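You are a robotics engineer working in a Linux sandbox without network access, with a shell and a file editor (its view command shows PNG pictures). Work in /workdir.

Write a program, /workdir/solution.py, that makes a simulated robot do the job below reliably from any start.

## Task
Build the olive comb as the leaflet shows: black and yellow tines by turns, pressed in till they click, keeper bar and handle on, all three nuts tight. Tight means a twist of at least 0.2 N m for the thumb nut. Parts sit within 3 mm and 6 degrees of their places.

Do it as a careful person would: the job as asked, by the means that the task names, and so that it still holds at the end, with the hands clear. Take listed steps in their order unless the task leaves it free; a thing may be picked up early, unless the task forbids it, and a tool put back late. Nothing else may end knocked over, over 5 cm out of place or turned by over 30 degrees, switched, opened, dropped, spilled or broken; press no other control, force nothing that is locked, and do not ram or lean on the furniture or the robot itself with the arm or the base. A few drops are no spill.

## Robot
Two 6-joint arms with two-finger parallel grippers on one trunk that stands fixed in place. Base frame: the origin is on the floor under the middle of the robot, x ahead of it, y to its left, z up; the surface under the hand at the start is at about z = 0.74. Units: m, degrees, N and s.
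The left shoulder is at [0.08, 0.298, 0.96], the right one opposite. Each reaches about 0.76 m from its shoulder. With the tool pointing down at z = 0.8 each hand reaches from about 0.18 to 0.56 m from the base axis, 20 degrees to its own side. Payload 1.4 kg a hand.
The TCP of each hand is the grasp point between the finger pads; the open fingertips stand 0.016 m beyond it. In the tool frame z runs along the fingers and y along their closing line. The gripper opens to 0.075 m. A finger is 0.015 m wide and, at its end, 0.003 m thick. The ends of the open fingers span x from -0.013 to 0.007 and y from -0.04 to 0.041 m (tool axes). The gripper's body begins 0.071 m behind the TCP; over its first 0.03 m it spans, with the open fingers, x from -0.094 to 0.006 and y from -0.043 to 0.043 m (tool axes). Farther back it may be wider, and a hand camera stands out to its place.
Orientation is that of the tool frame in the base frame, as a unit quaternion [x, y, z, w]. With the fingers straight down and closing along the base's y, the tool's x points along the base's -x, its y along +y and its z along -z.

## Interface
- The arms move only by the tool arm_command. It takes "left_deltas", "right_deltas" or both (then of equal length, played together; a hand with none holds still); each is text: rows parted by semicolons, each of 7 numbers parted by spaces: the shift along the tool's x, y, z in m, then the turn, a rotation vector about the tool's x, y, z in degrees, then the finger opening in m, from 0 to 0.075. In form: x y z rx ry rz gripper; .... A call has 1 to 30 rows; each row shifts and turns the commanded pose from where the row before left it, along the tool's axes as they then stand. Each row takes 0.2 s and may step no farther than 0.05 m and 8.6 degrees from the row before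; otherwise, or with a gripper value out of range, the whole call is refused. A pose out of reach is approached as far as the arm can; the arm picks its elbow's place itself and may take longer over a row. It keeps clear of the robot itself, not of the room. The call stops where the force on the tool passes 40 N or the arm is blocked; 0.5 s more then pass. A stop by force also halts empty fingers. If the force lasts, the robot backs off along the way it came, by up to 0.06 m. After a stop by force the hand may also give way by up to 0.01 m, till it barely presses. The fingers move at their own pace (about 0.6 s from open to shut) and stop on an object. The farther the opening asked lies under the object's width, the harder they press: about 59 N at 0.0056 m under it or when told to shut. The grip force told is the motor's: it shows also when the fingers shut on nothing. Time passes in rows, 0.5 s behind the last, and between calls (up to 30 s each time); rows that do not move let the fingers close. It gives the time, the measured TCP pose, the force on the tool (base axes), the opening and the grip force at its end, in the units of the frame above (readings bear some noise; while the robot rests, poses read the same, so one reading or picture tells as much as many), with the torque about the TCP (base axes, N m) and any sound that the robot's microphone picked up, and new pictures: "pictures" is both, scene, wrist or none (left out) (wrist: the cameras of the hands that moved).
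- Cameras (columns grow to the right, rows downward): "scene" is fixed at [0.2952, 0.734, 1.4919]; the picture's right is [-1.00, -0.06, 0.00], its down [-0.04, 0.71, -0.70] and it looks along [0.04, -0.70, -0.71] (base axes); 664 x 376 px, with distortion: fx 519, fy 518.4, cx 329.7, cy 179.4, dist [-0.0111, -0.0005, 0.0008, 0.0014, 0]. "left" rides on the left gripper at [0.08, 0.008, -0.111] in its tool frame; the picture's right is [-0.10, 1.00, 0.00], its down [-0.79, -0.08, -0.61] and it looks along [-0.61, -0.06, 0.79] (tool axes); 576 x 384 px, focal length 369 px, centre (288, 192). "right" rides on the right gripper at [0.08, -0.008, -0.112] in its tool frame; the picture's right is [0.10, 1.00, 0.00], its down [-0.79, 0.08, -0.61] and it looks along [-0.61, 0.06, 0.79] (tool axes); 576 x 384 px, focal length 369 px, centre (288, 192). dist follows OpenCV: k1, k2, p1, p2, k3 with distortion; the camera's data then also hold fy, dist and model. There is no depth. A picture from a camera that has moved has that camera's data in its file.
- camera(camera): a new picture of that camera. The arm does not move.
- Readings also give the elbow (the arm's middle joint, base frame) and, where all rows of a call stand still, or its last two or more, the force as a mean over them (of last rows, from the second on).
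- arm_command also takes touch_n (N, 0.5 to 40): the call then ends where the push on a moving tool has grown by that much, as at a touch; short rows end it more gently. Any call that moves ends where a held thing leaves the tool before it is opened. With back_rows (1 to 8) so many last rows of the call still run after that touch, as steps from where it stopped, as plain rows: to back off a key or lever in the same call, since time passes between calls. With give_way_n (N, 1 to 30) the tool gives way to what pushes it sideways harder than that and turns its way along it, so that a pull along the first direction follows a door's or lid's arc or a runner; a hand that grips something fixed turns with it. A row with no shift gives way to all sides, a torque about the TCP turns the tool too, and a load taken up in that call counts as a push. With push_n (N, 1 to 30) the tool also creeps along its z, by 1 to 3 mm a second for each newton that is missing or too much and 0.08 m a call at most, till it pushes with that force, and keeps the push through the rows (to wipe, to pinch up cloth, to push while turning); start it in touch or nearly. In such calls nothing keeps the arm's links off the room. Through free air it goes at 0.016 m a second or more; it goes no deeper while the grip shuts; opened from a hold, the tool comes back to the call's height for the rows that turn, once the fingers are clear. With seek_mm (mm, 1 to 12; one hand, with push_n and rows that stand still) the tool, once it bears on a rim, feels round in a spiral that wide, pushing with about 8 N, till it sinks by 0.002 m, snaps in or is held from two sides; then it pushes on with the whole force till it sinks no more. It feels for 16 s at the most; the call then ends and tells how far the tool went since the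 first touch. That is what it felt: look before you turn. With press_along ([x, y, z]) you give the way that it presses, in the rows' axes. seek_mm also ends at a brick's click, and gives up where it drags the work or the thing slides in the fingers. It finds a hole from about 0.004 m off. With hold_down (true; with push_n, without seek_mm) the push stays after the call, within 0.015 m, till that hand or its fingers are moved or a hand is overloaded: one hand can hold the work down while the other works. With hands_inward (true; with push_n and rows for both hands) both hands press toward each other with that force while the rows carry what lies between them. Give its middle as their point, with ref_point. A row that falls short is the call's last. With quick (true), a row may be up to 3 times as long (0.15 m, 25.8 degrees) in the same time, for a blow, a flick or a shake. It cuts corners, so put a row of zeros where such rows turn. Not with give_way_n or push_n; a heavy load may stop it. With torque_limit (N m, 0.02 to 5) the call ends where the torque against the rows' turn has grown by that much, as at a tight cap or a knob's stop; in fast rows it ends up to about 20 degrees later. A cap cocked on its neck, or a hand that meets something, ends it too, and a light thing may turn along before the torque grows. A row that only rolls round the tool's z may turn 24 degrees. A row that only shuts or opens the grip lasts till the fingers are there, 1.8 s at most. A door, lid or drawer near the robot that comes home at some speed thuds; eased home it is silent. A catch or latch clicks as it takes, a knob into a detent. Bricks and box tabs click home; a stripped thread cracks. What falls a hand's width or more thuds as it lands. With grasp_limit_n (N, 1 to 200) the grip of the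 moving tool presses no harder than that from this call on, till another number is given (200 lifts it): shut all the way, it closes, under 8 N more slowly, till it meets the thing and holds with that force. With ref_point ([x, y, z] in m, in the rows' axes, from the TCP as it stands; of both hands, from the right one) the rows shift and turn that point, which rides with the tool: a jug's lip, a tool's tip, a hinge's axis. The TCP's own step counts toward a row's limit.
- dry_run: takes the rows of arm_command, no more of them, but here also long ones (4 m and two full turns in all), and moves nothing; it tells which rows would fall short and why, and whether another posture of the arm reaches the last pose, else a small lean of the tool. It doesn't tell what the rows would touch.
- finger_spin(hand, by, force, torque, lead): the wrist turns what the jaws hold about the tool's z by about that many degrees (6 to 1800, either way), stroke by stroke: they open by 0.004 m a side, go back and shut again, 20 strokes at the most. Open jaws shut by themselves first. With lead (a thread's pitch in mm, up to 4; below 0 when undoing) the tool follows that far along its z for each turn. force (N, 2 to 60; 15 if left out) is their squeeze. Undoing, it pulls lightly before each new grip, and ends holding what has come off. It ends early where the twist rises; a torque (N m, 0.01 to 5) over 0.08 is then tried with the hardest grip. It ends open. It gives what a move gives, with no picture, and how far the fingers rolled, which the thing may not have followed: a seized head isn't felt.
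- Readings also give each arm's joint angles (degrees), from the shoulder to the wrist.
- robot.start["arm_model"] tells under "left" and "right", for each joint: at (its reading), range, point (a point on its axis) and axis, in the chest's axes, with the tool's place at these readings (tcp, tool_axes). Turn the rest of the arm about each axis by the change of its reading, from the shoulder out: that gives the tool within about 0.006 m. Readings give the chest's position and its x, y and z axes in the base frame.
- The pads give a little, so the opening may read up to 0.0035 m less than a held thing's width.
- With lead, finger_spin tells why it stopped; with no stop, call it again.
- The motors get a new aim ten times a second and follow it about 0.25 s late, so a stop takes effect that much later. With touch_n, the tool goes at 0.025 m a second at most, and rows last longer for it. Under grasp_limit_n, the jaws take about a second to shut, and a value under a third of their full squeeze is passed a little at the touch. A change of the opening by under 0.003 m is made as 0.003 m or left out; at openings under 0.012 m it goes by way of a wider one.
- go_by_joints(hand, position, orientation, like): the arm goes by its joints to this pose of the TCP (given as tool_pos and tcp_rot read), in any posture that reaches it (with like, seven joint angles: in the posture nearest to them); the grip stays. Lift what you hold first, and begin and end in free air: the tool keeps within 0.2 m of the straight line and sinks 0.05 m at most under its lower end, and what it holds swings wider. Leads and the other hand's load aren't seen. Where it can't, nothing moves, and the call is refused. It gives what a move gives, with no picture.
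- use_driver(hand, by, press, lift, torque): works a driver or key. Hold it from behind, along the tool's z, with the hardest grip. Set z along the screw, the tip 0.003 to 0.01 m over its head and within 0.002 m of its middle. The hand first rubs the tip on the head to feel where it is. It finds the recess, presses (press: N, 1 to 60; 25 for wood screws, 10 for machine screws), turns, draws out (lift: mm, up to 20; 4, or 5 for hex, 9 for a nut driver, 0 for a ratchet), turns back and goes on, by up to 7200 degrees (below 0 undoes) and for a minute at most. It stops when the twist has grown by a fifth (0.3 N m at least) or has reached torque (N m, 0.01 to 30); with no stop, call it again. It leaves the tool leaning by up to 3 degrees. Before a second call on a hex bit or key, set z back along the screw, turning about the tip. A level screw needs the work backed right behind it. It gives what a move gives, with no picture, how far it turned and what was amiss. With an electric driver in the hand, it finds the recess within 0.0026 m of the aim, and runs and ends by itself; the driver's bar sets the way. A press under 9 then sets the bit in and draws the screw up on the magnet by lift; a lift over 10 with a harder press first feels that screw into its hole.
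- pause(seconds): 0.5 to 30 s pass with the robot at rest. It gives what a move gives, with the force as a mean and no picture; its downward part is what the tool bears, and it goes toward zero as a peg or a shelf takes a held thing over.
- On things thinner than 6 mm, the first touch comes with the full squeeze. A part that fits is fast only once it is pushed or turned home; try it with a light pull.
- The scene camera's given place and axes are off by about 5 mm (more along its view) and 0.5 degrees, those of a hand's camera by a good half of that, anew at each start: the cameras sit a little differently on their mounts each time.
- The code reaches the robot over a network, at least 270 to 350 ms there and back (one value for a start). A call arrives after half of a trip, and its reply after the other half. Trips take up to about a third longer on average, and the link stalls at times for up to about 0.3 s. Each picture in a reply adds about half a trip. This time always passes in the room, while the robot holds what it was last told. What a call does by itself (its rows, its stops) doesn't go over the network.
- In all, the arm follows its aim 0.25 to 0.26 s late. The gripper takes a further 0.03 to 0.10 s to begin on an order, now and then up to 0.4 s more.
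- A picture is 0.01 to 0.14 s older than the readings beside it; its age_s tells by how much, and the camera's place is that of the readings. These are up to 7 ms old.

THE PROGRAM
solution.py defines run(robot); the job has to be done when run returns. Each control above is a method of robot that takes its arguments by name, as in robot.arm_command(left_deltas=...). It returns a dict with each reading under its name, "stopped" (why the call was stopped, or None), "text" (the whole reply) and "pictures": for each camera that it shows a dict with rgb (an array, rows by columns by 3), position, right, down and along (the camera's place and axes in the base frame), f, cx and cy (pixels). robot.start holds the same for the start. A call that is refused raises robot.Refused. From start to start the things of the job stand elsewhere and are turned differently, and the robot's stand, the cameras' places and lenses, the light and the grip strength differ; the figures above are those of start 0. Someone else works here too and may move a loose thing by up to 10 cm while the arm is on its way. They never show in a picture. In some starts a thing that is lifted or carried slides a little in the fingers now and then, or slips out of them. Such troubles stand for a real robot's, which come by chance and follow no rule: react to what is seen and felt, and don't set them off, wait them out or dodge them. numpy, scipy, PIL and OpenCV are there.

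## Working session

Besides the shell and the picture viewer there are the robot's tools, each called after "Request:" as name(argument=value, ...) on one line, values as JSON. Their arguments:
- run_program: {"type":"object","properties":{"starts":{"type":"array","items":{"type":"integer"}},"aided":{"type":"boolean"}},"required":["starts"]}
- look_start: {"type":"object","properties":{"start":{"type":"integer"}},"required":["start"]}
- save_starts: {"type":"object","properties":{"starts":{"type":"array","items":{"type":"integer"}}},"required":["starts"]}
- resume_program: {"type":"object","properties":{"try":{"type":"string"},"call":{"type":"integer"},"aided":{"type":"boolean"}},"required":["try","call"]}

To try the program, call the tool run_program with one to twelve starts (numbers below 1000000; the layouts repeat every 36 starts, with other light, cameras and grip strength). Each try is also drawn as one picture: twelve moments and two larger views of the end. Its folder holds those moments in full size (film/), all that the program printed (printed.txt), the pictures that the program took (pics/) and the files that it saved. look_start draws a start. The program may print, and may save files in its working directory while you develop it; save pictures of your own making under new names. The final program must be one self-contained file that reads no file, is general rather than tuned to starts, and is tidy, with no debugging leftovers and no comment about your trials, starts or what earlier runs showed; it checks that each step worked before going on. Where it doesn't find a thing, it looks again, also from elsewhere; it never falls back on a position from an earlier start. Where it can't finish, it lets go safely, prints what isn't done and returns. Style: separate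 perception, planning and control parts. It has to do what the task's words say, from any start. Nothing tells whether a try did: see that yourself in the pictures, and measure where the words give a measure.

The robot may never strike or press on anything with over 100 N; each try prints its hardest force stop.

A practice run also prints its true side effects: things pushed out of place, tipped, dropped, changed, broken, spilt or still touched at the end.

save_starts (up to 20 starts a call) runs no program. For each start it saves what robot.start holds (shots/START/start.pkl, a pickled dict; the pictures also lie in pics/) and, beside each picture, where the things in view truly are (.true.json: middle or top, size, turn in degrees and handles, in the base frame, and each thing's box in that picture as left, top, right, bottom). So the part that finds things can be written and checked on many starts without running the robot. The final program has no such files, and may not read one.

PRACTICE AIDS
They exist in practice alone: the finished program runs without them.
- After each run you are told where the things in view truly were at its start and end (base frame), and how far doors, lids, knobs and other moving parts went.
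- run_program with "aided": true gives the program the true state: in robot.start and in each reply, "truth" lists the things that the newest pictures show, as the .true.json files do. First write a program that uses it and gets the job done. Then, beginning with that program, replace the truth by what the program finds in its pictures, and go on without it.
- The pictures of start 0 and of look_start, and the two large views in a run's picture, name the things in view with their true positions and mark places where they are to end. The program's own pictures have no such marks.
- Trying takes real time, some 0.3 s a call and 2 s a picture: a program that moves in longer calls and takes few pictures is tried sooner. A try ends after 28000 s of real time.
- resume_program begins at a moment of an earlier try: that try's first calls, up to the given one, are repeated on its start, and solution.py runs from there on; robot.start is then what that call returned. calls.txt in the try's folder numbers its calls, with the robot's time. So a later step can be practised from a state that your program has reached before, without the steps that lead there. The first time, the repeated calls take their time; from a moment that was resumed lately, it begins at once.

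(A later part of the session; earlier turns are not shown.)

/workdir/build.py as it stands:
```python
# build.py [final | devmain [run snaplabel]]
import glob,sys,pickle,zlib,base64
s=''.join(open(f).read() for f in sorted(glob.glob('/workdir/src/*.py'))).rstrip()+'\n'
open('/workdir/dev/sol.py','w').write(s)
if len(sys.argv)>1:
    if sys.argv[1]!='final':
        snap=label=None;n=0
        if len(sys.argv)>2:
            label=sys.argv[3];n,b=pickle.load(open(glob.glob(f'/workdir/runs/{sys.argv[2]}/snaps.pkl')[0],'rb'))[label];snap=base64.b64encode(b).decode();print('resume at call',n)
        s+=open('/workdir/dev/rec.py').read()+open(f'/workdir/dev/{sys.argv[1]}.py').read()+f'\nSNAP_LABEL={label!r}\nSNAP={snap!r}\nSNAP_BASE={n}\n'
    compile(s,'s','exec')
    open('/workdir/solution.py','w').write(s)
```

```bash
cd /workdir && cat src/f_control.py src/g_job.py; python build.py x4
```

```text
# =============================================================================================
# Control
# =============================================================================================

STIFFNESS = np.array([80, 80, 80, 40, 10, 10.0])    # N m per radian that a joint is off its aim
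FULL_GRIP = 200


class Lead:
    """Learns how far each joint's aim has to be ahead of the posture that is wanted: by a bias that
    wanders, and by the joint's friction, the way that it last moved."""

    def __init__(self):
        self.way = np.zeros(6)
        self.terms = np.tile([0.0, 1.0], (6, 1))
        self.covariance = np.tile(np.diag([0.5 * DEG, 0.5])**2, (6, 1, 1))

    def factors(self, joints):
        friction = np.array([0.12, 0.05 + 0.035 * abs(sag_loads(joints)[0]), 0.15, 0.1, 0.15, 0.2])
        return np.c_[np.ones(6), self.way * friction * DEG]

    def aims(self, now, path):
        out = []
        for joints in path:
            moving = abs(joints - now) > 0.04 * DEG
            self.way = np.where(moving, np.sign(joints - now), self.way)
            now = np.where(moving, joints, now)
            out.append(joints + (self.terms * self.factors(joints)).sum(1))
        return out

    def doubt(self, angle):
        self.covariance[:, 0, 0] += angle**2

    def learn(self, wanted, reached):
        factors = self.factors(wanted)
        shared = np.einsum("nij,nj->ni", self.covariance, factors)
        gain = shared / ((shared * factors).sum(1, keepdims=True) + (0.08 * DEG)**2)
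        self.covariance -= gain[:, :, None] * shared[:, None]
        self.terms = np.clip(self.terms + gain * np.clip(wanted - reached, -DEG, DEG)[:, None],
                             [-3 * DEG, 0], [3 * DEG, 3])


def rows_through(aims, quick):
    """The shifts and turns that lead from aim to aim, none of them longer than a row may be."""
    rows = []
    for start, end in itertools.pairwise(link_frames(joints)[-1] for joints in aims):
        step = inverse(start) @ end
        size = max(length(step[:3, 3]) / 0.049, length(rotation_vector(step)) / (8.55 * DEG))
        tools = between(start, end, np.linspace(0, 1, int(size / (3 if quick else 1)) + 2))
        steps = inverse(tools[:-1]) @ tools[1:]
        rows += list(np.c_[steps[:, :3, 3], rotation_vector(steps) / DEG])
    return rows


class Arms:
    """Turns joint paths into rows, and hands the readings on to the world."""

    def __init__(self, robot, world):
        self.robot, self.world = robot, world
        self.reply = None
        self.take_readings(robot.start)
        self.aim = dict(world.joints)
        self.lead = {side: Lead() for side in SIDES}
        self.opening = dict.fromkeys(SIDES, OPEN)

    def take_readings(self, reply):
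        self.reply = reply
        for side in SIDES:
            angles = np.delete(reply[f"{side}_joint angles"], 2)
            coarse = link_frames((angles - READING_ZEROS) * READING_SIGNS[side] * DEG)[-1]
            rotation = Rotation.from_quat(reply[f"{side}_tcp_rot"]).as_matrix() + coarse[:3, :3]
            tool = from_axes(rotation.T, reply[f"{side}_tool_pos"])
            self.world.read_arm(side, solve_joints(inverse(ARM_BASE[side]) @ tool)[0],
                                reply[f"{side}_finger_gap"])

    def view(self, camera):
        view = View(camera, self.robot.camera(camera=camera)["pictures"][camera])
        if camera in SIDES:
            view.hide_fingers(self.world.mount[camera], self.world.gap[camera])
        view.classify(self.world.eye(camera))
        return view

    def play(self, side, aims, **options):
        """Send an arm through these aims. Tells whether nothing stopped it."""
        rows = rows_through([self.aim[side], *aims], options.get("quick"))
        for first in range(0, len(rows), 30):
            text = "; ".join(" ".join(f"{value:.6f}" for value in (*row, self.opening[side]))
                             for row in rows[first:first + 30])
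            self.take_readings(self.robot.arm_command(**{f"{side}_deltas": text}, **options))
            if self.reply["stopped"] or "out of reach" in self.reply["text"]:
                self.aim[side] = self.world.joints[side]
                self.lead[side].terms[:, 0] = 0
                self.lead[side].doubt(0.5 * DEG)
                self.mind_load(side)
                return False
        self.aim[side] = aims[-1]
        self.mind_load(side)
        return True

    def mind_load(self, side):
        name = self.world.held(side)
        if name and self.world.gap[side] < 0.5 * GRIPS[name].widths.min():
            x, y, _ = self.world.pose(name)[:3, 3]
            self.world.put(name, on_table(x, y, 0) @ LYING[name])
            raise Lost(name)

    def follow(self, side, path, free=True, **options):
        """Play a path. If it ends in free air, learn from the miss."""
        start, lead = self.world.joints[side], self.lead[side]
        lead.doubt((0.06 + 0.4 * length(path[-1] - start)) * DEG)
        arrived = self.play(side, lead.aims(start, path), **options)
        if arrived and free:
            lead.learn(path[-1], self.world.joints[side])
        return arrived

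    def check(self, side, goal):
        lowest = apply(goal, self.world.shape(side).corners)[:, 2].min()
        if lowest < TABLE_Z - 6 * MM or not in_reach(self.world, side, goal, 0):
            raise Trouble(f"the {side} arm cannot go where it should")

    def park(self, side):
        if length(self.world.pose(side)[:3, 3] - parking(side)[:3, 3]) > 60 * MM:
            self.travel(side, parking(side), alone=False)

    def travel(self, side, goal, least=TRAVEL_Z, alone=True):
        """Go over the things to a pose, no lower than a height, with the other arm out of the way."""
        self.check(side, goal)
        if alone:
            self.park(OTHER[side])
        path = [self.world.joints[side]]
        for leg, stride in zip(travel_path(self.world, side, goal, least), (24, 38, 16)):
            if abs(leg[-1] - path[-1]).max() > 0.02 * DEG:
                path += list(paced(np.vstack([path[-1], leg]), stride * MM))
        if not self.follow(side, path[1:] or path):
            raise Trouble(f"the {side} arm was stopped on its way")

    def glide(self, side, goal, stride=8 * MM, **options):
        """Move the tool in a straight line."""
        self.check(side, goal)
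        path = straight_path(self.world, side, self.world.pose(side), goal)
        return self.follow(side, paced(np.vstack([self.world.joints[side], path]), stride), **options)

    def miss(self, side, goal, point=np.zeros(3)):
        """How far a point that rides with the tool is from where it would be at a goal."""
        return (apply(self.world.pose(side), point[None]) - apply(goal, point[None]))[0]

    def settle(self, side, goal, within, point=np.zeros(3)):
        """Bring the tool to a pose, till a point that rides with it is where it should be."""
        for _ in range(5):
            if length(self.miss(side, goal, point) * [1, 1, 0.5]) < within:
                break
            self.glide(side, goal)

    def set_fingers(self, side, opening, squeeze=FULL_GRIP):
        self.opening[side] = opening
        self.lead[side].doubt(0.2 * DEG)        # the load may change
        self.play(side, [self.aim[side]] * 2, grasp_limit_n=squeeze)

    def leverage(self, side, point):
        """How far the aim has to be ahead for each newton of a push down at a point."""
        frames = self.world.arm_frames(side, self.world.joints[side])
        down = np.array([0, 0, -1.0])
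        return joint_twists(frames).T @ np.r_[down, np.cross(point, down)] / STIFFNESS

    def press(self, side, point, force):
        """Push straight down at a point and ease off again. Tells whether something clicked."""
        ahead = force * self.leverage(side, point)
        shares = (0.15, 0.3, 0.45, 0.6, 0.75, 0.9, 1, 1, 1, 0.75, 0.5, 0.25, 0.1, 0)
        self.play(side, [self.aim[side] + share * ahead for share in shares])
        return any(sound in self.reply["text"] for sound in ("snap", "click"))


# =============================================================================================
# Job: looking for things
# =============================================================================================

class Lookout:
    """Moves the cameras to find things."""

    def __init__(self, world, arms):
        self.world, self.arms = world, arms

    def survey(self):
        """Find all things, and what the cameras and the arms' readings are off by."""
        world, arms = self.world, self.arms
        for side in SIDES:
            over_table = shift(0.35, ARM_BASE[side][1, 3], 0.97) @ leaning(0, 0)
            arms.travel(side, over_table, alone=False)
            world.mount[side] = fit_mount(side, [(arms.view(side), world.gap[side])])
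            arms.park(side)
        scene = arms.view("scene")
        world.put("head", np.eye(4))
        world.put("head", [*candidates(world, scene, "head", WORK_AREA), on_table(0.4, 0, 0)][0])
        find_leaflet(world, scene)
        self.find("head", scene, "right")
        self.calibrate("right", "head")
        for name in ("bar", "handle", *NUTS):
            world.put(name, np.eye(4))
            self.find(name, scene)
        world.put("rack", np.eye(4))
        for colour, slots in RACK_SLOTS.items():
            for tine, slot in zip((t for t in TINES if TINES[t] == colour), slots):
                world.put(tine, slot, spread(0.2, 0.1, 0.5, 0), "rack")
        self.find("rack", scene, "left")
        self.calibrate("left", "rack")
        self.calibrate("left", "head")
        spots = np.vstack([footprint(name, world.pose(name)) for name in world.things()])[:, :2]
        world.table = (spots.min(0), spots.max(0))

    def calibrate(self, side, name):
        """Look at a thing from several sides, which shows what the arm's readings are off by."""
        world, arms = self.world, self.arms
        tools = viewpoints(world, side, world.pose(name)[:3, 3], 0.3)
        for tool in tools[len(tools) // 2::max(1, len(tools) // 3)]:
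            arms.travel(side, raised(world, side, tool, TRAVEL_Z))
            view = arms.view(side)
            if not track(world, view, name):
                recognise(world, view, name, world.pose(name)[:3, 3])

    def view_of(self, point, distance, side=None):
        """A view of a point from a hand's camera, or None."""
        side = side or nearer_side(point)
        for farther in (1, 1.3, 1.7):
            for tool in viewpoints(self.world, side, point, distance * farther):
                self.arms.travel(side, tool)
                return self.arms.view(side)
        return None

    def searching_views(self, first, side):
        yield first
        for arm in SIDES:
            if not self.world.held(arm):
                self.arms.park(arm)
        yield self.arms.view("scene")
        for y, x, z in grid((-0.2, -0.45, 0.1, 0.35), (0.48, 0.66, 0.32), [TABLE_Z]):
            yield self.view_of(np.array([x, y, z]), 0.45, side)

    def find(self, name, first, side=None):
        """Search for a thing in a first view and then all over, and make sure of it from near."""
        for view in filter(None, self.searching_views(first, side)):
            for place in candidates(self.world, view, name, WORK_AREA)[:2]:
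                near = self.view_of(place[:3, 3], 0.34, side)
                if near and recognise(self.world, near, name, place[:3, 3]):
                    return
        raise Trouble(f"the {name} was not found")

    def find_again(self, name):
        side = next((side for side in SIDES if self.world.held(side)), None)
        spot = self.world.pose(name)[:3, 3]
        view = self.view_of(spot, 0.42, side)
        if not (view and (track(self.world, view, name) or recognise(self.world, view, name, spot))):
            self.find(name, view, side)

    def check(self, side, name, surely=True):
        """Look at a thing, and at what the hand holds, from where the hand is."""
        view = self.arms.view(side)
        if self.world.held(side):
            track(self.world, view, self.world.held(side))
        if not track(self.world, view, name) and surely:
            raise Lost(name)


# =============================================================================================
# Job: the steps
# =============================================================================================

CARRY_Z = TABLE_Z + 15 * MM
HOVER = 5 * MM


class Job:
    def __init__(self, robot):
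        self.world = World(robot.start["pictures"]["scene"])
        self.arms = Arms(robot, self.world)
        self.lookout = Lookout(self.world, self.arms)
        self.steps = []

    def take(self, name, choice):
        """Grip a thing as planned, and lift it free."""
        world, arms, grips = self.world, self.arms, GRIPS[name]
        side, grip, turned = SIDES[choice[0]], choice[1], grips.turns[choice[2]]
        hold, width, base = grips.tools[grip, 0], grips.widths[grip], world.parent[name] or name

        def tool():
            return world.pose(name) @ turned @ hold

        arms.travel(side, raised(world, side, stand_off(world, side, tool(), 70 * MM), 0))
        arms.opening[side] = width + TAKING
        self.lookout.check(side, base)
        arms.travel(side, tool(), TABLE_Z)
        self.lookout.check(side, base, surely=False)
        if length(arms.miss(side, tool())) > 7 * MM:
            raise Lost(base)
        arms.settle(side, tool(), 1.2 * MM)
        before = world.pose(name) @ turned
        arms.set_fingers(side, 0)
        world.jostle(base, TOUCHED)
        if abs(world.gap[side] - width + MM) > 3 * MM:
            arms.set_fingers(side, width + TAKING)
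            raise Lost(base)
        world.put(name, before)
        world.clasp(name, side, hold, GRIPPED)
        return side, grip

    def lower(self, side, grip, base, seat, rise):
        """Bring the held thing over its seat on another, and let it down as far as it goes.

        Returns how far it stays above the seat.
        """
        world, arms, name = self.world, self.arms, self.world.held(side)
        costs = costs_at(world, name, world.pose(base) @ seat, LEAVING, rise)
        choice = cheapest(costs[SIDES.index(side), grip])
        if not choice:
            raise Trouble(f"the place of the {name} is out of reach")
        seat = seat @ GRIPS[name].turns[choice]

        def tool(height):
            return shift(z=height) @ world.pose(base) @ seat @ inverse(world.place[name])

        if base:
            back, aside = (25 * MM, 45 * MM) if name == "bar" else (55 * MM, 0)
            arms.travel(side, stand_off(world, side, tool(rise + HOVER), back, aside), CARRY_Z)
            self.lookout.check(side, base)
        arms.travel(side, tool(rise + HOVER), CARRY_Z)
        if base:
            arms.settle(side, tool(rise + HOVER), 1.5 * MM, world.place[name][:3, 3])
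            self.lookout.check(side, base, surely=False)
            arms.settle(side, tool(rise + HOVER), 0.7 * MM, world.place[name][:3, 3])
        for height in [*np.arange(rise - 10 * MM, 8 * MM, -22 * MM), -MM]:
            arms.glide(side, tool(height), 6 * MM, free=False)
            above = arms.miss(side, tool(0))[2]
            if above > height + 5 * MM:
                break
        return above

    def let_go(self, side, grip, base, place):
        """Open the fingers, and note where the thing now is."""
        world, name = self.world, self.world.held(side)
        world.put(name, place, SEATED if base else np.zeros(6), base)
        world.jostle(base or name, TOUCHED if base else NUDGED)
        self.arms.set_fingers(side, GRIPS[name].widths[grip] + LEAVING)

    def shift_on_table(self, name, place):
        choice = plan_grip(self.world, name, place)
        if not choice:
            raise Trouble(f"the {name} cannot be moved")
        side, grip = self.take(name, choice)
        self.lower(side, grip, None, place, 0.0)
        self.let_go(side, grip, None, place)

    def arrange(self):
        for name, place in plan_arrangement(self.world, self.steps):
            self.shift_on_table(name, place)
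            self.lookout.find_again(name)

    def fit(self, step):
        world, arms, name = self.world, self.arms, step.name
        choice = plan_grip(world, name, world.pose("head") @ step.seat, step.rise)
        if not choice:
            self.arrange()
            raise Trouble(f"the {name} was out of reach")
        side, grip = self.take(name, choice)
        for _ in range(4):
            above = self.lower(side, grip, "head", step.seat, step.rise)
            if above < (6.5 * MM if name in TINES else 10 * MM if name in NUTS else 4 * MM):
                break
            world.jostle("head", TOUCHED)
            arms.glide(side, shift(z=step.rise + HOVER - above) @ world.pose(side))
        else:
            raise Trouble(f"the {name} does not go in")
        if name in TINES and not any(arms.press(side, world.pose(name)[:3, 3], force)
                                     for force in (21, 28, 34)):
            raise Trouble(f"the {name} does not click")
        self.let_go(side, grip, "head", shift(z=6.5 * MM if name in NUTS else 0) @ step.seat)

    def tighten(self, step):
        world, arms, name = self.world, self.arms, step.name
        for count in range(60):
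            if count % 4 == 0:
                plan = plan_stroke(world, name, world.pose("head") @ step.seat)
                side, holds = plan
                if count == 0:
                    arms.travel(side, stand_off(world, side, world.pose(name) @ holds[0], 55 * MM))
                    arms.opening[side] = 36 * MM
                else:
                    arms.travel(side, stand_off(world, side, world.pose(name) @ holds[0], 55 * MM),
                                TABLE_Z)
                self.lookout.check(side, "head")
                arms.travel(side, world.pose(name) @ holds[0], TABLE_Z)
                arms.settle(side, world.pose(name) @ holds[0], MM)
            arms.set_fingers(side, 0, 15)
            path = world.joints_for(side, world.pose(name) @ holds)[0]
            if not arms.follow(side, path[1:], free=False, torque_limit=0.15):
                return side, holds
            world.place[name] = shift(z=-PITCH * (len(holds) - 1) / 24) @ world.place[name]
            world.jostle("head", TOUCHED)
            arms.set_fingers(side, 36 * MM)
            arms.follow(side, path[-2::-1], quick=True)
```

Request:
run_program(starts=[11,20,13,16], aided=true)

```text
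start 11: the program ran to its end; ended at 1267 s after 490 calls; force stops 0; side effects: none; picture: runs/012_start11/film.png
truly, at the start (base frame, m): comb head middle [0.423, -0.053, 0.767], turned -100.0 degrees; keeper bar middle [0.239, -0.279, 0.746], turned -103.0 degrees; comb handle middle [0.339, -0.355, 0.753], turned 169.0 degrees; long tine middle [0.497, 0.35, 0.794], turned -119.0 degrees; long tine middle [0.48, 0.318, 0.794], turned -119.0 degrees; long tine middle [0.462, 0.287, 0.794], turned -119.0 degrees; long tine middle [0.444, 0.255, 0.794], turned -119.0 degrees; long tine middle [0.427, 0.224, 0.794], turned -119.0 degrees; long tine middle [0.409, 0.193, 0.794], turned -119.0 degrees; short tine middle [0.447, 0.357, 0.783], turned -119.0 degrees; short tine middle [0.429, 0.326, 0.783], turned -119.0 degrees; short tine middle [0.411, 0.295, 0.783], turned -119.0 degrees; short tine middle [0.394, 0.263, 0.783], turned -119.0 degrees; short tine middle [0.376, 0.232, 0.783], turned -119.0 degrees; thumb nut middle [0.514, -0.32, 0.748], turned 20.0 degrees; thumb nut middle [0.536, -0.395, 0.748], turned 138.0 degrees
truly, at the end (base frame, m): comb head middle [0.431, -0.056, 0.767], turned -102.0 degrees; keeper bar middle [0.463, -0.064, 0.774], turned -103.0 degrees; comb handle middle [0.339, -0.355, 0.753], turned 169.0 degrees; long tine middle [0.443, -0.16, 0.803], turned 153.0 degrees; long tine middle [0.451, -0.121, 0.803], turned 168.0 degrees; long tine middle [0.46, -0.082, 0.803], turned 153.0 degrees; long tine middle [0.468, -0.043, 0.803], turned 153.0 degrees; long tine middle [0.477, -0.004, 0.803], turned 153.0 degrees; long tine middle [0.486, 0.035, 0.803], turned 153.0 degrees; short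 tine middle [0.447, -0.141, 0.792], turned -177.0 degrees; short tine middle [0.455, -0.102, 0.792], turned -163.0 degrees; short tine middle [0.464, -0.063, 0.792], turned -180.0 degrees; short tine middle [0.473, -0.024, 0.792], turned -132.0 degrees; short tine middle [0.481, 0.015, 0.792], turned -132.0 degrees; thumb nut middle [0.433, -0.202, 0.789], turned 100.0 degrees; thumb nut middle [0.495, 0.077, 0.789], turned -159.0 degrees
^^^^^^^^^
  File "solution.py", line 2003, in main
    attempt(job.fit, s)
    ~~~~~~~^^^^^^^^^^^^
  File "solution.py", line 1997, in attempt
    raise Trouble('gave up')
<run_path>.Trouble: gave up

start 20: the program ran to its end; ended at 966 s after 414 calls; force stops 0; side effects: comb nut1 is still touched; comb tine8 is still touched; picture: runs/012_start20/film.png
truly, at the start (base frame, m): comb head middle [0.634, -0.019, 0.767], turned -86.0 degrees; keeper bar middle [0.387, -0.301, 0.746], turned -77.0 degrees; comb handle middle [0.483, -0.203, 0.753], turned -6.0 degrees; long tine middle [0.496, 0.373, 0.794], turned -109.0 degrees; long tine middle [0.484, 0.339, 0.794], turned -109.0 degrees; long tine middle [0.473, 0.305, 0.794], turned -109.0 degrees; long tine middle [0.461, 0.271, 0.794], turned -109.0 degrees; long tine middle [0.449, 0.237, 0.794], turned -109.0 degrees; long tine middle [0.438, 0.203, 0.794], turned -109.0 degrees; short tine middle [0.445, 0.371, 0.783], turned -109.0 degrees; short tine middle [0.433, 0.337, 0.783], turned -109.0 degrees; short tine middle [0.421, 0.303, 0.783], turned -109.0 degrees; short tine middle [0.41, 0.269, 0.783], turned -109.0 degrees; short tine middle [0.398, 0.235, 0.783], turned -109.0 degrees; thumb nut middle [0.597, -0.267, 0.748],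 turned 1.0 degrees; thumb nut middle [0.613, -0.327, 0.748], turned 144.0 degrees
truly, at the end (base frame, m): comb head middle [0.415, 0.103, 0.767], turned -124.0 degrees; keeper bar middle [0.442, 0.084, 0.774], turned 56.0 degrees; comb handle middle [0.477, -0.203, 0.753], turned -1.0 degrees; long tine middle [0.388, 0.001, 0.803], turned 161.0 degrees; long tine middle [0.41, 0.035, 0.803], turned 131.0 degrees; long tine middle [0.432, 0.068, 0.803], turned 146.0 degrees; long tine middle [0.454, 0.101, 0.803], turned -33.0 degrees; long tine middle [0.476, 0.134, 0.803], turned -33.0 degrees; long tine middle [0.498, 0.168, 0.803], turned -48.0 degrees; short tine middle [0.399, 0.018, 0.792], turned -168.0 degrees; short tine middle [0.421, 0.051, 0.792], turned -154.0 degrees; short tine middle [0.443, 0.085, 0.792], turned -123.0 degrees; short tine middle [0.465, 0.118, 0.792], turned -124.0 degrees; short tine middle [0.487, 0.151, 0.792], turned -124.0 degrees; thumb nut middle [0.364, -0.034, 0.789], turned 56.0 degrees; thumb nut middle [0.518, 0.196, 0.803], turned -173.0 degrees
1992, in attempt
    try: return f(*args)
                ~^^^^^^^
  File "solution.py", line 1865, in fit
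    raise Trouble(f"the {name} does not go in")
<run_path>.Trouble: the nut 2 does not go in

start 13: the program ran to its end; ended at 975 s after 404 calls; force stops 0; side effects: comb nut0 is still touched; picture: runs/012_start13/film.png
truly, at the start (base frame, m): comb head middle [0.547, -0.166, 0.767], turned -86.0 degrees; keeper bar middle [0.306, -0.369, 0.746], turned -74.0 degrees; comb handle middle [0.39, -0.338, 0.753], turned 0.0 degrees; long tine middle [0.425, 0.308, 0.794], turned -101.0 degrees; long tine middle [0.418, 0.273, 0.794], turned -101.0 degrees; long tine middle [0.411, 0.237, 0.794], turned -101.0 degrees; long tine middle [0.404, 0.202, 0.794], turned -101.0 degrees; long tine middle [0.398, 0.167, 0.794], turned -101.0 degrees; long tine middle [0.391, 0.131, 0.794], turned -101.0 degrees; short tine middle [0.374, 0.299, 0.783], turned -101.0 degrees; short tine middle [0.367, 0.264, 0.783], turned -101.0 degrees; short tine middle [0.361, 0.229, 0.783], turned -101.0 degrees; short tine middle [0.354, 0.193, 0.783], turned -101.0 degrees; short tine middle [0.347, 0.158, 0.783], turned -101.0 degrees; thumb nut middle [0.45, -0.396, 0.748], turned 12.0 degrees; thumb nut middle [0.446, -0.303, 0.748], turned 14.0 degrees
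truly, at the end (base frame, m): comb head middle [0.333, -0.036, 0.767], turned -64.0 degrees; keeper bar middle [0.364, -0.021, 0.774], turned 116.0 degrees; comb handle middle [0.39, -0.338, 0.753], turned 0.0 degrees; long tine middle [0.407, -0.111, 0.803], turned -169.0 degrees; long tine middle [0.39, -0.075, 0.803], turned -170.0 degrees; long tine middle [0.373, -0.039, 0.803], turned -169.0 degrees; long tine middle [0.355, -0.003, 0.803], turned -154.0 degrees; long tine middle [0.338, 0.033, 0.803], turned -154.0 degrees; long tine middle [0.321, 0.069, 0.803], turned -154.0 degrees; short tine middle [0.399, -0.093, 0.792], turned -169.0 degrees; short tine middle [0.381, -0.057, 0.792], turned -169.0 degrees; short tine middle [0.364, -0.021, 0.792], turned -154.0 degrees; short tine middle [0.347, 0.015, 0.792], turned -154.0 degrees; short tine middle [0.329, 0.051, 0.792], turned -154.0 degrees; thumb nut middle [0.261, 0.071, 0.863], turned 109.0 degrees; thumb nut middle [0.426, -0.15, 0.789], turned -8.0 degrees
 line 1818, in lower
    self.lookout.check(side, base)
    ~~~~~~~~~~~~~~~~~~^^^^^^^^^^^^
  File "solution.py", line 1755, in check
    raise Lost(name)
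<run_path>.Lost: the head is not where it was

start 16: the program ran to its end; ended at 149 s after 61 calls; force stops 0; side effects: comb tine9 is still touched; picture: runs/012_start16/film.png
truly, at the start (base frame, m): comb head middle [0.546, -0.036, 0.767], turned 83.0 degrees; keeper bar middle [0.341, -0.186, 0.746], turned -68.0 degrees; comb handle middle [0.44, -0.288, 0.753], turned 0.0 degrees; long tine middle [0.42, 0.362, 0.794], turned -68.0 degrees; long tine middle [0.433, 0.328, 0.794], turned -68.0 degrees; long tine middle [0.447, 0.295, 0.794], turned -68.0 degrees; long tine middle [0.46, 0.262, 0.794], turned -68.0 degrees; long tine middle [0.473, 0.228, 0.794], turned -68.0 degrees; long tine middle [0.487, 0.195, 0.794], turned -68.0 degrees; short tine middle [0.382, 0.327, 0.783], turned -68.0 degrees; short tine middle [0.395, 0.294, 0.783], turned -68.0 degrees; short tine middle [0.409, 0.26, 0.783], turned -68.0 degrees; short tine middle [0.422, 0.227, 0.783], turned -68.0 degrees; short tine middle [0.436, 0.194, 0.783], turned -68.0 degrees; thumb nut middle [0.52, -0.308, 0.748], turned -169.0 degrees; thumb nut middle [0.517, -0.428, 0.748], turned 120.0 degrees
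truly, at the end (base frame, m): comb head middle [0.36, 0.001, 0.767], turned 120.0 degrees; keeper bar middle [0.341, -0.186, 0.746], turned -68.0 degrees; comb handle middle [0.44, -0.288, 0.753], turned 0.0 degrees; short tine middle [0.382, 0.327, 0.783], turned -68.0 degrees; short tine middle [0.395, 0.294, 0.783], turned -68.0 degrees; short tine middle [0.409, 0.26, 0.783], turned -68.0 degrees; short tine middle [0.422, 0.227, 0.783], turned -68.0 degrees; short tine middle [0.376, -0.075, 0.854], turned -90.0 degrees; thumb nut middle [0.52, -0.308, 0.748], turned -169.0 degrees; thumb nut middle [0.517, -0.428, 0.748], turned 120.0 degrees; thumb nut middle [0.538, -0.538, 0.748], turned 92.0 degrees; tine board middle [0.431, 0.269, 0.748], turned -68.0 degrees; olive comb leaflet middle [0.819, -0.01, 0.873], turned -100.0 degrees
 line 1818, in lower
    self.lookout.check(side, base)
    ~~~~~~~~~~~~~~~~~~^^^^^^^^^^^^
  File "solution.py", line 1755, in check
    raise Lost(name)
<run_path>.Lost: the head is not where it was
```

```bash
cd /workdir && grep -n "SNAP\|TROUBLE\|TEXT" runs/012_start11/out.txt | cut -c1-200 | tail -60; tail -50 runs/012_start11/out.txt | cut -c1-220
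```

```text
30:[32 73] SNAP surveyed
32:[32 73] SNAP yellow tine 5
50:[44 134]   TEXT  heard: snap
53:[45 136] SNAP yellow tine 4
74:[60 174]   TEXT  heard: snap
77:[61 175] SNAP yellow tine 3
99:[77 213]   TEXT  heard: snap
102:[78 215] SNAP yellow tine 2
125:[95 256]   TEXT  heard: snap
128:[96 257] SNAP yellow tine 1
151:[114 300]   TEXT  heard: snap
154:[115 302] SNAP black tine 6
176:[131 340]   TEXT  heard: snap
179:[132 341] SNAP black tine 5
202:[149 380]   TEXT  heard: snap
205:[150 382] SNAP black tine 4
241:[176 442]   TEXT  heard: snap
244:[177 443] SNAP black tine 3
265:[192 482]   TEXT  heard: snap
268:[193 485] SNAP black tine 2
291:[210 526]   TEXT  heard: snap
294:[211 527] SNAP black tine 1
318:[230 573]   TEXT  heard: snap
321:[231 575] SNAP bar
346:[251 623] SNAP nut 3
369:[269 660] SNAP turn nut 3
394:[366 933]   TEXT stopped in row 3 (right hand): the torque grew by the amount asked; the commanded pose is now the measured one 
396:[366 933] SNAP snug nut 3
398:[368 935] SNAP nut 2
402:[371 944] TROUBLE the nut 2 is not where it was
403:[371 944] SNAP trouble372
427:[387 980] SNAP turn nut 2
455:[488 1265]   TEXT stopped in row 3 (left hand): the torque grew by the amount asked; the commanded pose is now the measured one 
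457:[488 1265] SNAP snug nut 2
459:[490 1267] SNAP handle
461:[490 1267] TROUBLE the handle cannot be brought to its place
462:[490 1267] SNAP trouble491
464:[490 1267] TROUBLE the handle cannot be brought to its place
465:[490 1267] SNAP trouble491
467:[490 1267] TROUBLE the handle cannot be brought to its place
468:[490 1267] SNAP trouble491
471:    main(job, rec, SNAP_LABEL if resumed else None)
[391 995]   track left head True 430/515 429/517 [ 0.8 -0.  -0. ] [ 0. -0.  0.] arm [ 0.7 -0.   0.3]
[392 1000]     travel l [473.  81. 804.] lean 48 miss [-0.4 -1.8  1.3] bias [-0.2 -0.2  0.   0.6  0.4  0.4] [0.7 1.2 0.8 1.3 0.9 0.6] F [-0.2, 0.1, 1.6] gap 36.0
[393 1001]     glide l [473.  81. 804.] lean 48 miss [-1.3 -0.5 -1.8] bias [-0.1 -0.3 -0.   0.7  0.4  0.4] [0.7 1.2 0.9 1.3 0.9 0.6] F [5.0, -3.0, -1.4] gap 36.0
[394 1002]     glide l [473.  81. 804.] lean 48 miss [ 0.2  0.9 -0.9] bias [-0.1 -0.4  0.   0.6  0.3  0.5] [0.7 1.2 0.8 1.2 0.9 0.6] F [-0.6, -0.5, -1.4] gap 36.0
[395 1004]     glide l [473.  81. 804.] lean 48 miss [ 0.6 -0.2 -0.1] bias [-0.1 -0.5 -0.   0.8  0.3  0.6] [0.7 1.2 0.8 1.2 0.9 0.6] F [1.5, -0.8, -2.0] gap 36.0
[412 1053]     travel l [432.  79. 840.] lean 48 miss [0.1 0.5 0.3] bias [-0.2 -0.2 -0.8  1.8  0.2  0.9] [0.7 1.2 0.8 1.1 0.9 0.6] F [0.5, -0.2, 1.4] gap 36.4
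[413 1053]   track left head True 445/536 447/540 [ 0.9  0.9 -0. ] [ 0.  -0.  -0.3] arm [ 0.1  0.1 -0. ]
[414 1058]     travel l [474.  80. 803.] lean 48 miss [ 0.1 -3.5  0.7] bias [ 0.  -0.4 -0.1  1.   0.   0.2] [0.7 1.2 0.8 1.1 0.9 0.6] F [-0.7, -0.5, 1.3] gap 36.4
[415 1060]     glide l [474.  80. 803.] lean 48 miss [-0.4  1.4 -1.7] bias [-0.1 -0.5 -0.   0.7  0.2  0.3] [0.7 1.2 0.8 1.1 0.9 0.6] F [0.4, -2.5, -1.5] gap 36.4
[416 1061]     glide l [474.  80. 803.] lean 48 miss [ 0.   1.2 -1.2] bias [-0.1 -0.6 -0.1  0.8  0.2  0.3] [0.7 1.2 0.8 1.1 0.9 0.6] F [0.4, -1.4, -0.8] gap 36.4
[417 1062]     glide l [474.  80. 803.] lean 48 miss [ 0.4 -0.2  0.8] bias [-0.1 -0.5 -0.1  0.8  0.2  0.3] [0.7 1.2 0.8 1.1 0.9 0.6] F [3.0, -1.5, -2.7] gap 36.4
[434 1112]     travel l [434.  78. 839.] lean 48 miss [-0.3 -0.2 -0.6] bias [-0.1 -0.2 -0.6  1.3  0.3  0.5] [0.7 1.2 0.8 1.1 0.9 0.6] F [-0.8, 2.3, 0.6] gap 35.7
[435 1112]   track left head True 445/540 438/539 [ 0.3  1.1 -0. ] [ 0.  -0.  -0.3] arm [0.  0.1 0.2]
[436 1118]     travel l [476.  79. 802.] lean 48 miss [-0.2 -2.5  1.4] bias [-0.  -0.2 -0.2  0.8  0.2  0.4] [0.7 1.2 0.8 1.1 0.9 0.6] F [0.1, 0.6, 2.2] gap 35.7
[437 1119]     glide l [476.  79. 802.] lean 48 miss [ 0.5 -0.4 -1.3] bias [-0.  -0.4 -0.1  0.9  0.2  0.4] [0.7 1.2 0.8 1.1 0.9 0.6] F [-0.6, -0.1, 1.6] gap 35.7
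[454 1170]     travel l [435.  78. 837.] lean 48 miss [ 0.9  0.1 -0.3] bias [-0.2 -0.5 -0.2  1.4  0.1  0.6] [0.7 1.2 0.8 1.1 0.9 0.6] F [0.2, -0.7, 2.0] gap 35.7
[455 1170]   track left head True 443/543 438/541 [-0.5  1.2 -0. ] [-0.  -0.  -0.3] arm [-0.1 -0.   0.2]
[456 1176]     travel l [478.  79. 800.] lean 48 miss [-1.7 -1.9  0.8] bias [-0.  -0.4 -0.   0.7 -0.2  0.3] [0.7 1.2 0.8 1.1 0.9 0.6] F [-5.0, 1.7, 2.3] gap 35.7
[457 1178]     glide l [478.  79. 800.] lean 48 miss [-0.3  0.3 -1.3] bias [-0.  -0.5  0.1  0.6 -0.2  0.3] [0.7 1.2 0.8 1.1 0.9 0.6] F [-1.6, 1.0, 2.5] gap 35.7
[474 1229]     travel l [437.  78. 836.] lean 48 miss [ 0.6 -0.5 -0.1] bias [-0.3 -0.4 -0.3  1.2  0.3  0.6] [0.7 1.2 0.8 1.1 0.9 0.6] F [0.1, -0.6, 1.2] gap 35.7
[475 1229]   track left head True 443/541 448/543 [1.5 0.3 0. ] [-0. -0.  0.] arm [ 0.   0.1 -0.1]
[476 1235]     travel l [478.  78. 799.] lean 48 miss [-1.3 -2.2  0.6] bias [-0.1 -0.3 -0.5  1.4  0.2  0.6] [0.7 1.2 0.8 1.1 0.9 0.6] F [-1.0, 0.9, 1.0] gap 35.7
[477 1236]     glide l [478.  78. 799.] lean 48 miss [-0.7 -0.2 -2.4] bias [-0.1 -0.5 -0.5  1.5  0.3  0.6] [0.7 1.2 0.8 1.1 0.9 0.6] F [-2.9, 0.7, 1.6] gap 35.7
[478 1238]     glide l [478.  78. 799.] lean 48 miss [ 0.3  0.4 -0.9] bias [-0.1 -0.6 -0.3  1.2  0.2  0.6] [0.7 1.2 0.8 1.1 0.9 0.6] F [-0.6, 0.5, -1.7] gap 35.7
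[488 1265]   TEXT stopped in row 3 (left hand): the torque grew by the amount asked; the commanded pose is now the measured one 
[488 1265] < tighten (left arr9)
[488 1265] SNAP snug nut 2
[489 1265] [([0.495, 0.077, 0.789], -159.0, 0)] [([0.463, -0.064, 0.774], -103.0, 0)] 40.43
[490 1267] SNAP handle
[490 1267] > arrange
[490 1267] TROUBLE the handle cannot be brought to its place
[490 1267] SNAP trouble491
[490 1267] > arrange
[490 1267] TROUBLE the handle cannot be brought to its place
[490 1267] SNAP trouble491
[490 1267] > arrange
[490 1267] TROUBLE the handle cannot be brought to its place
[490 1267] SNAP trouble491
[490 1267] Traceback (most recent call last):
  File "solution.py", line 1983, in run
    main(job, rec, SNAP_LABEL if resumed else None)
    ~~~~^^^^^^^^^^^^^^^^^^^^^^^^^^^^^^^^^^^^^^^^^^^
  File "solution.py", line 2003, in main
    attempt(job.fit, s)
    ~~~~~~~^^^^^^^^^^^^
  File "solution.py", line 1997, in attempt
    raise Trouble('gave up')
<run_path>.Trouble: gave up

[490 1267] real time 1737.99 cpu 205.01 pictures 90
```

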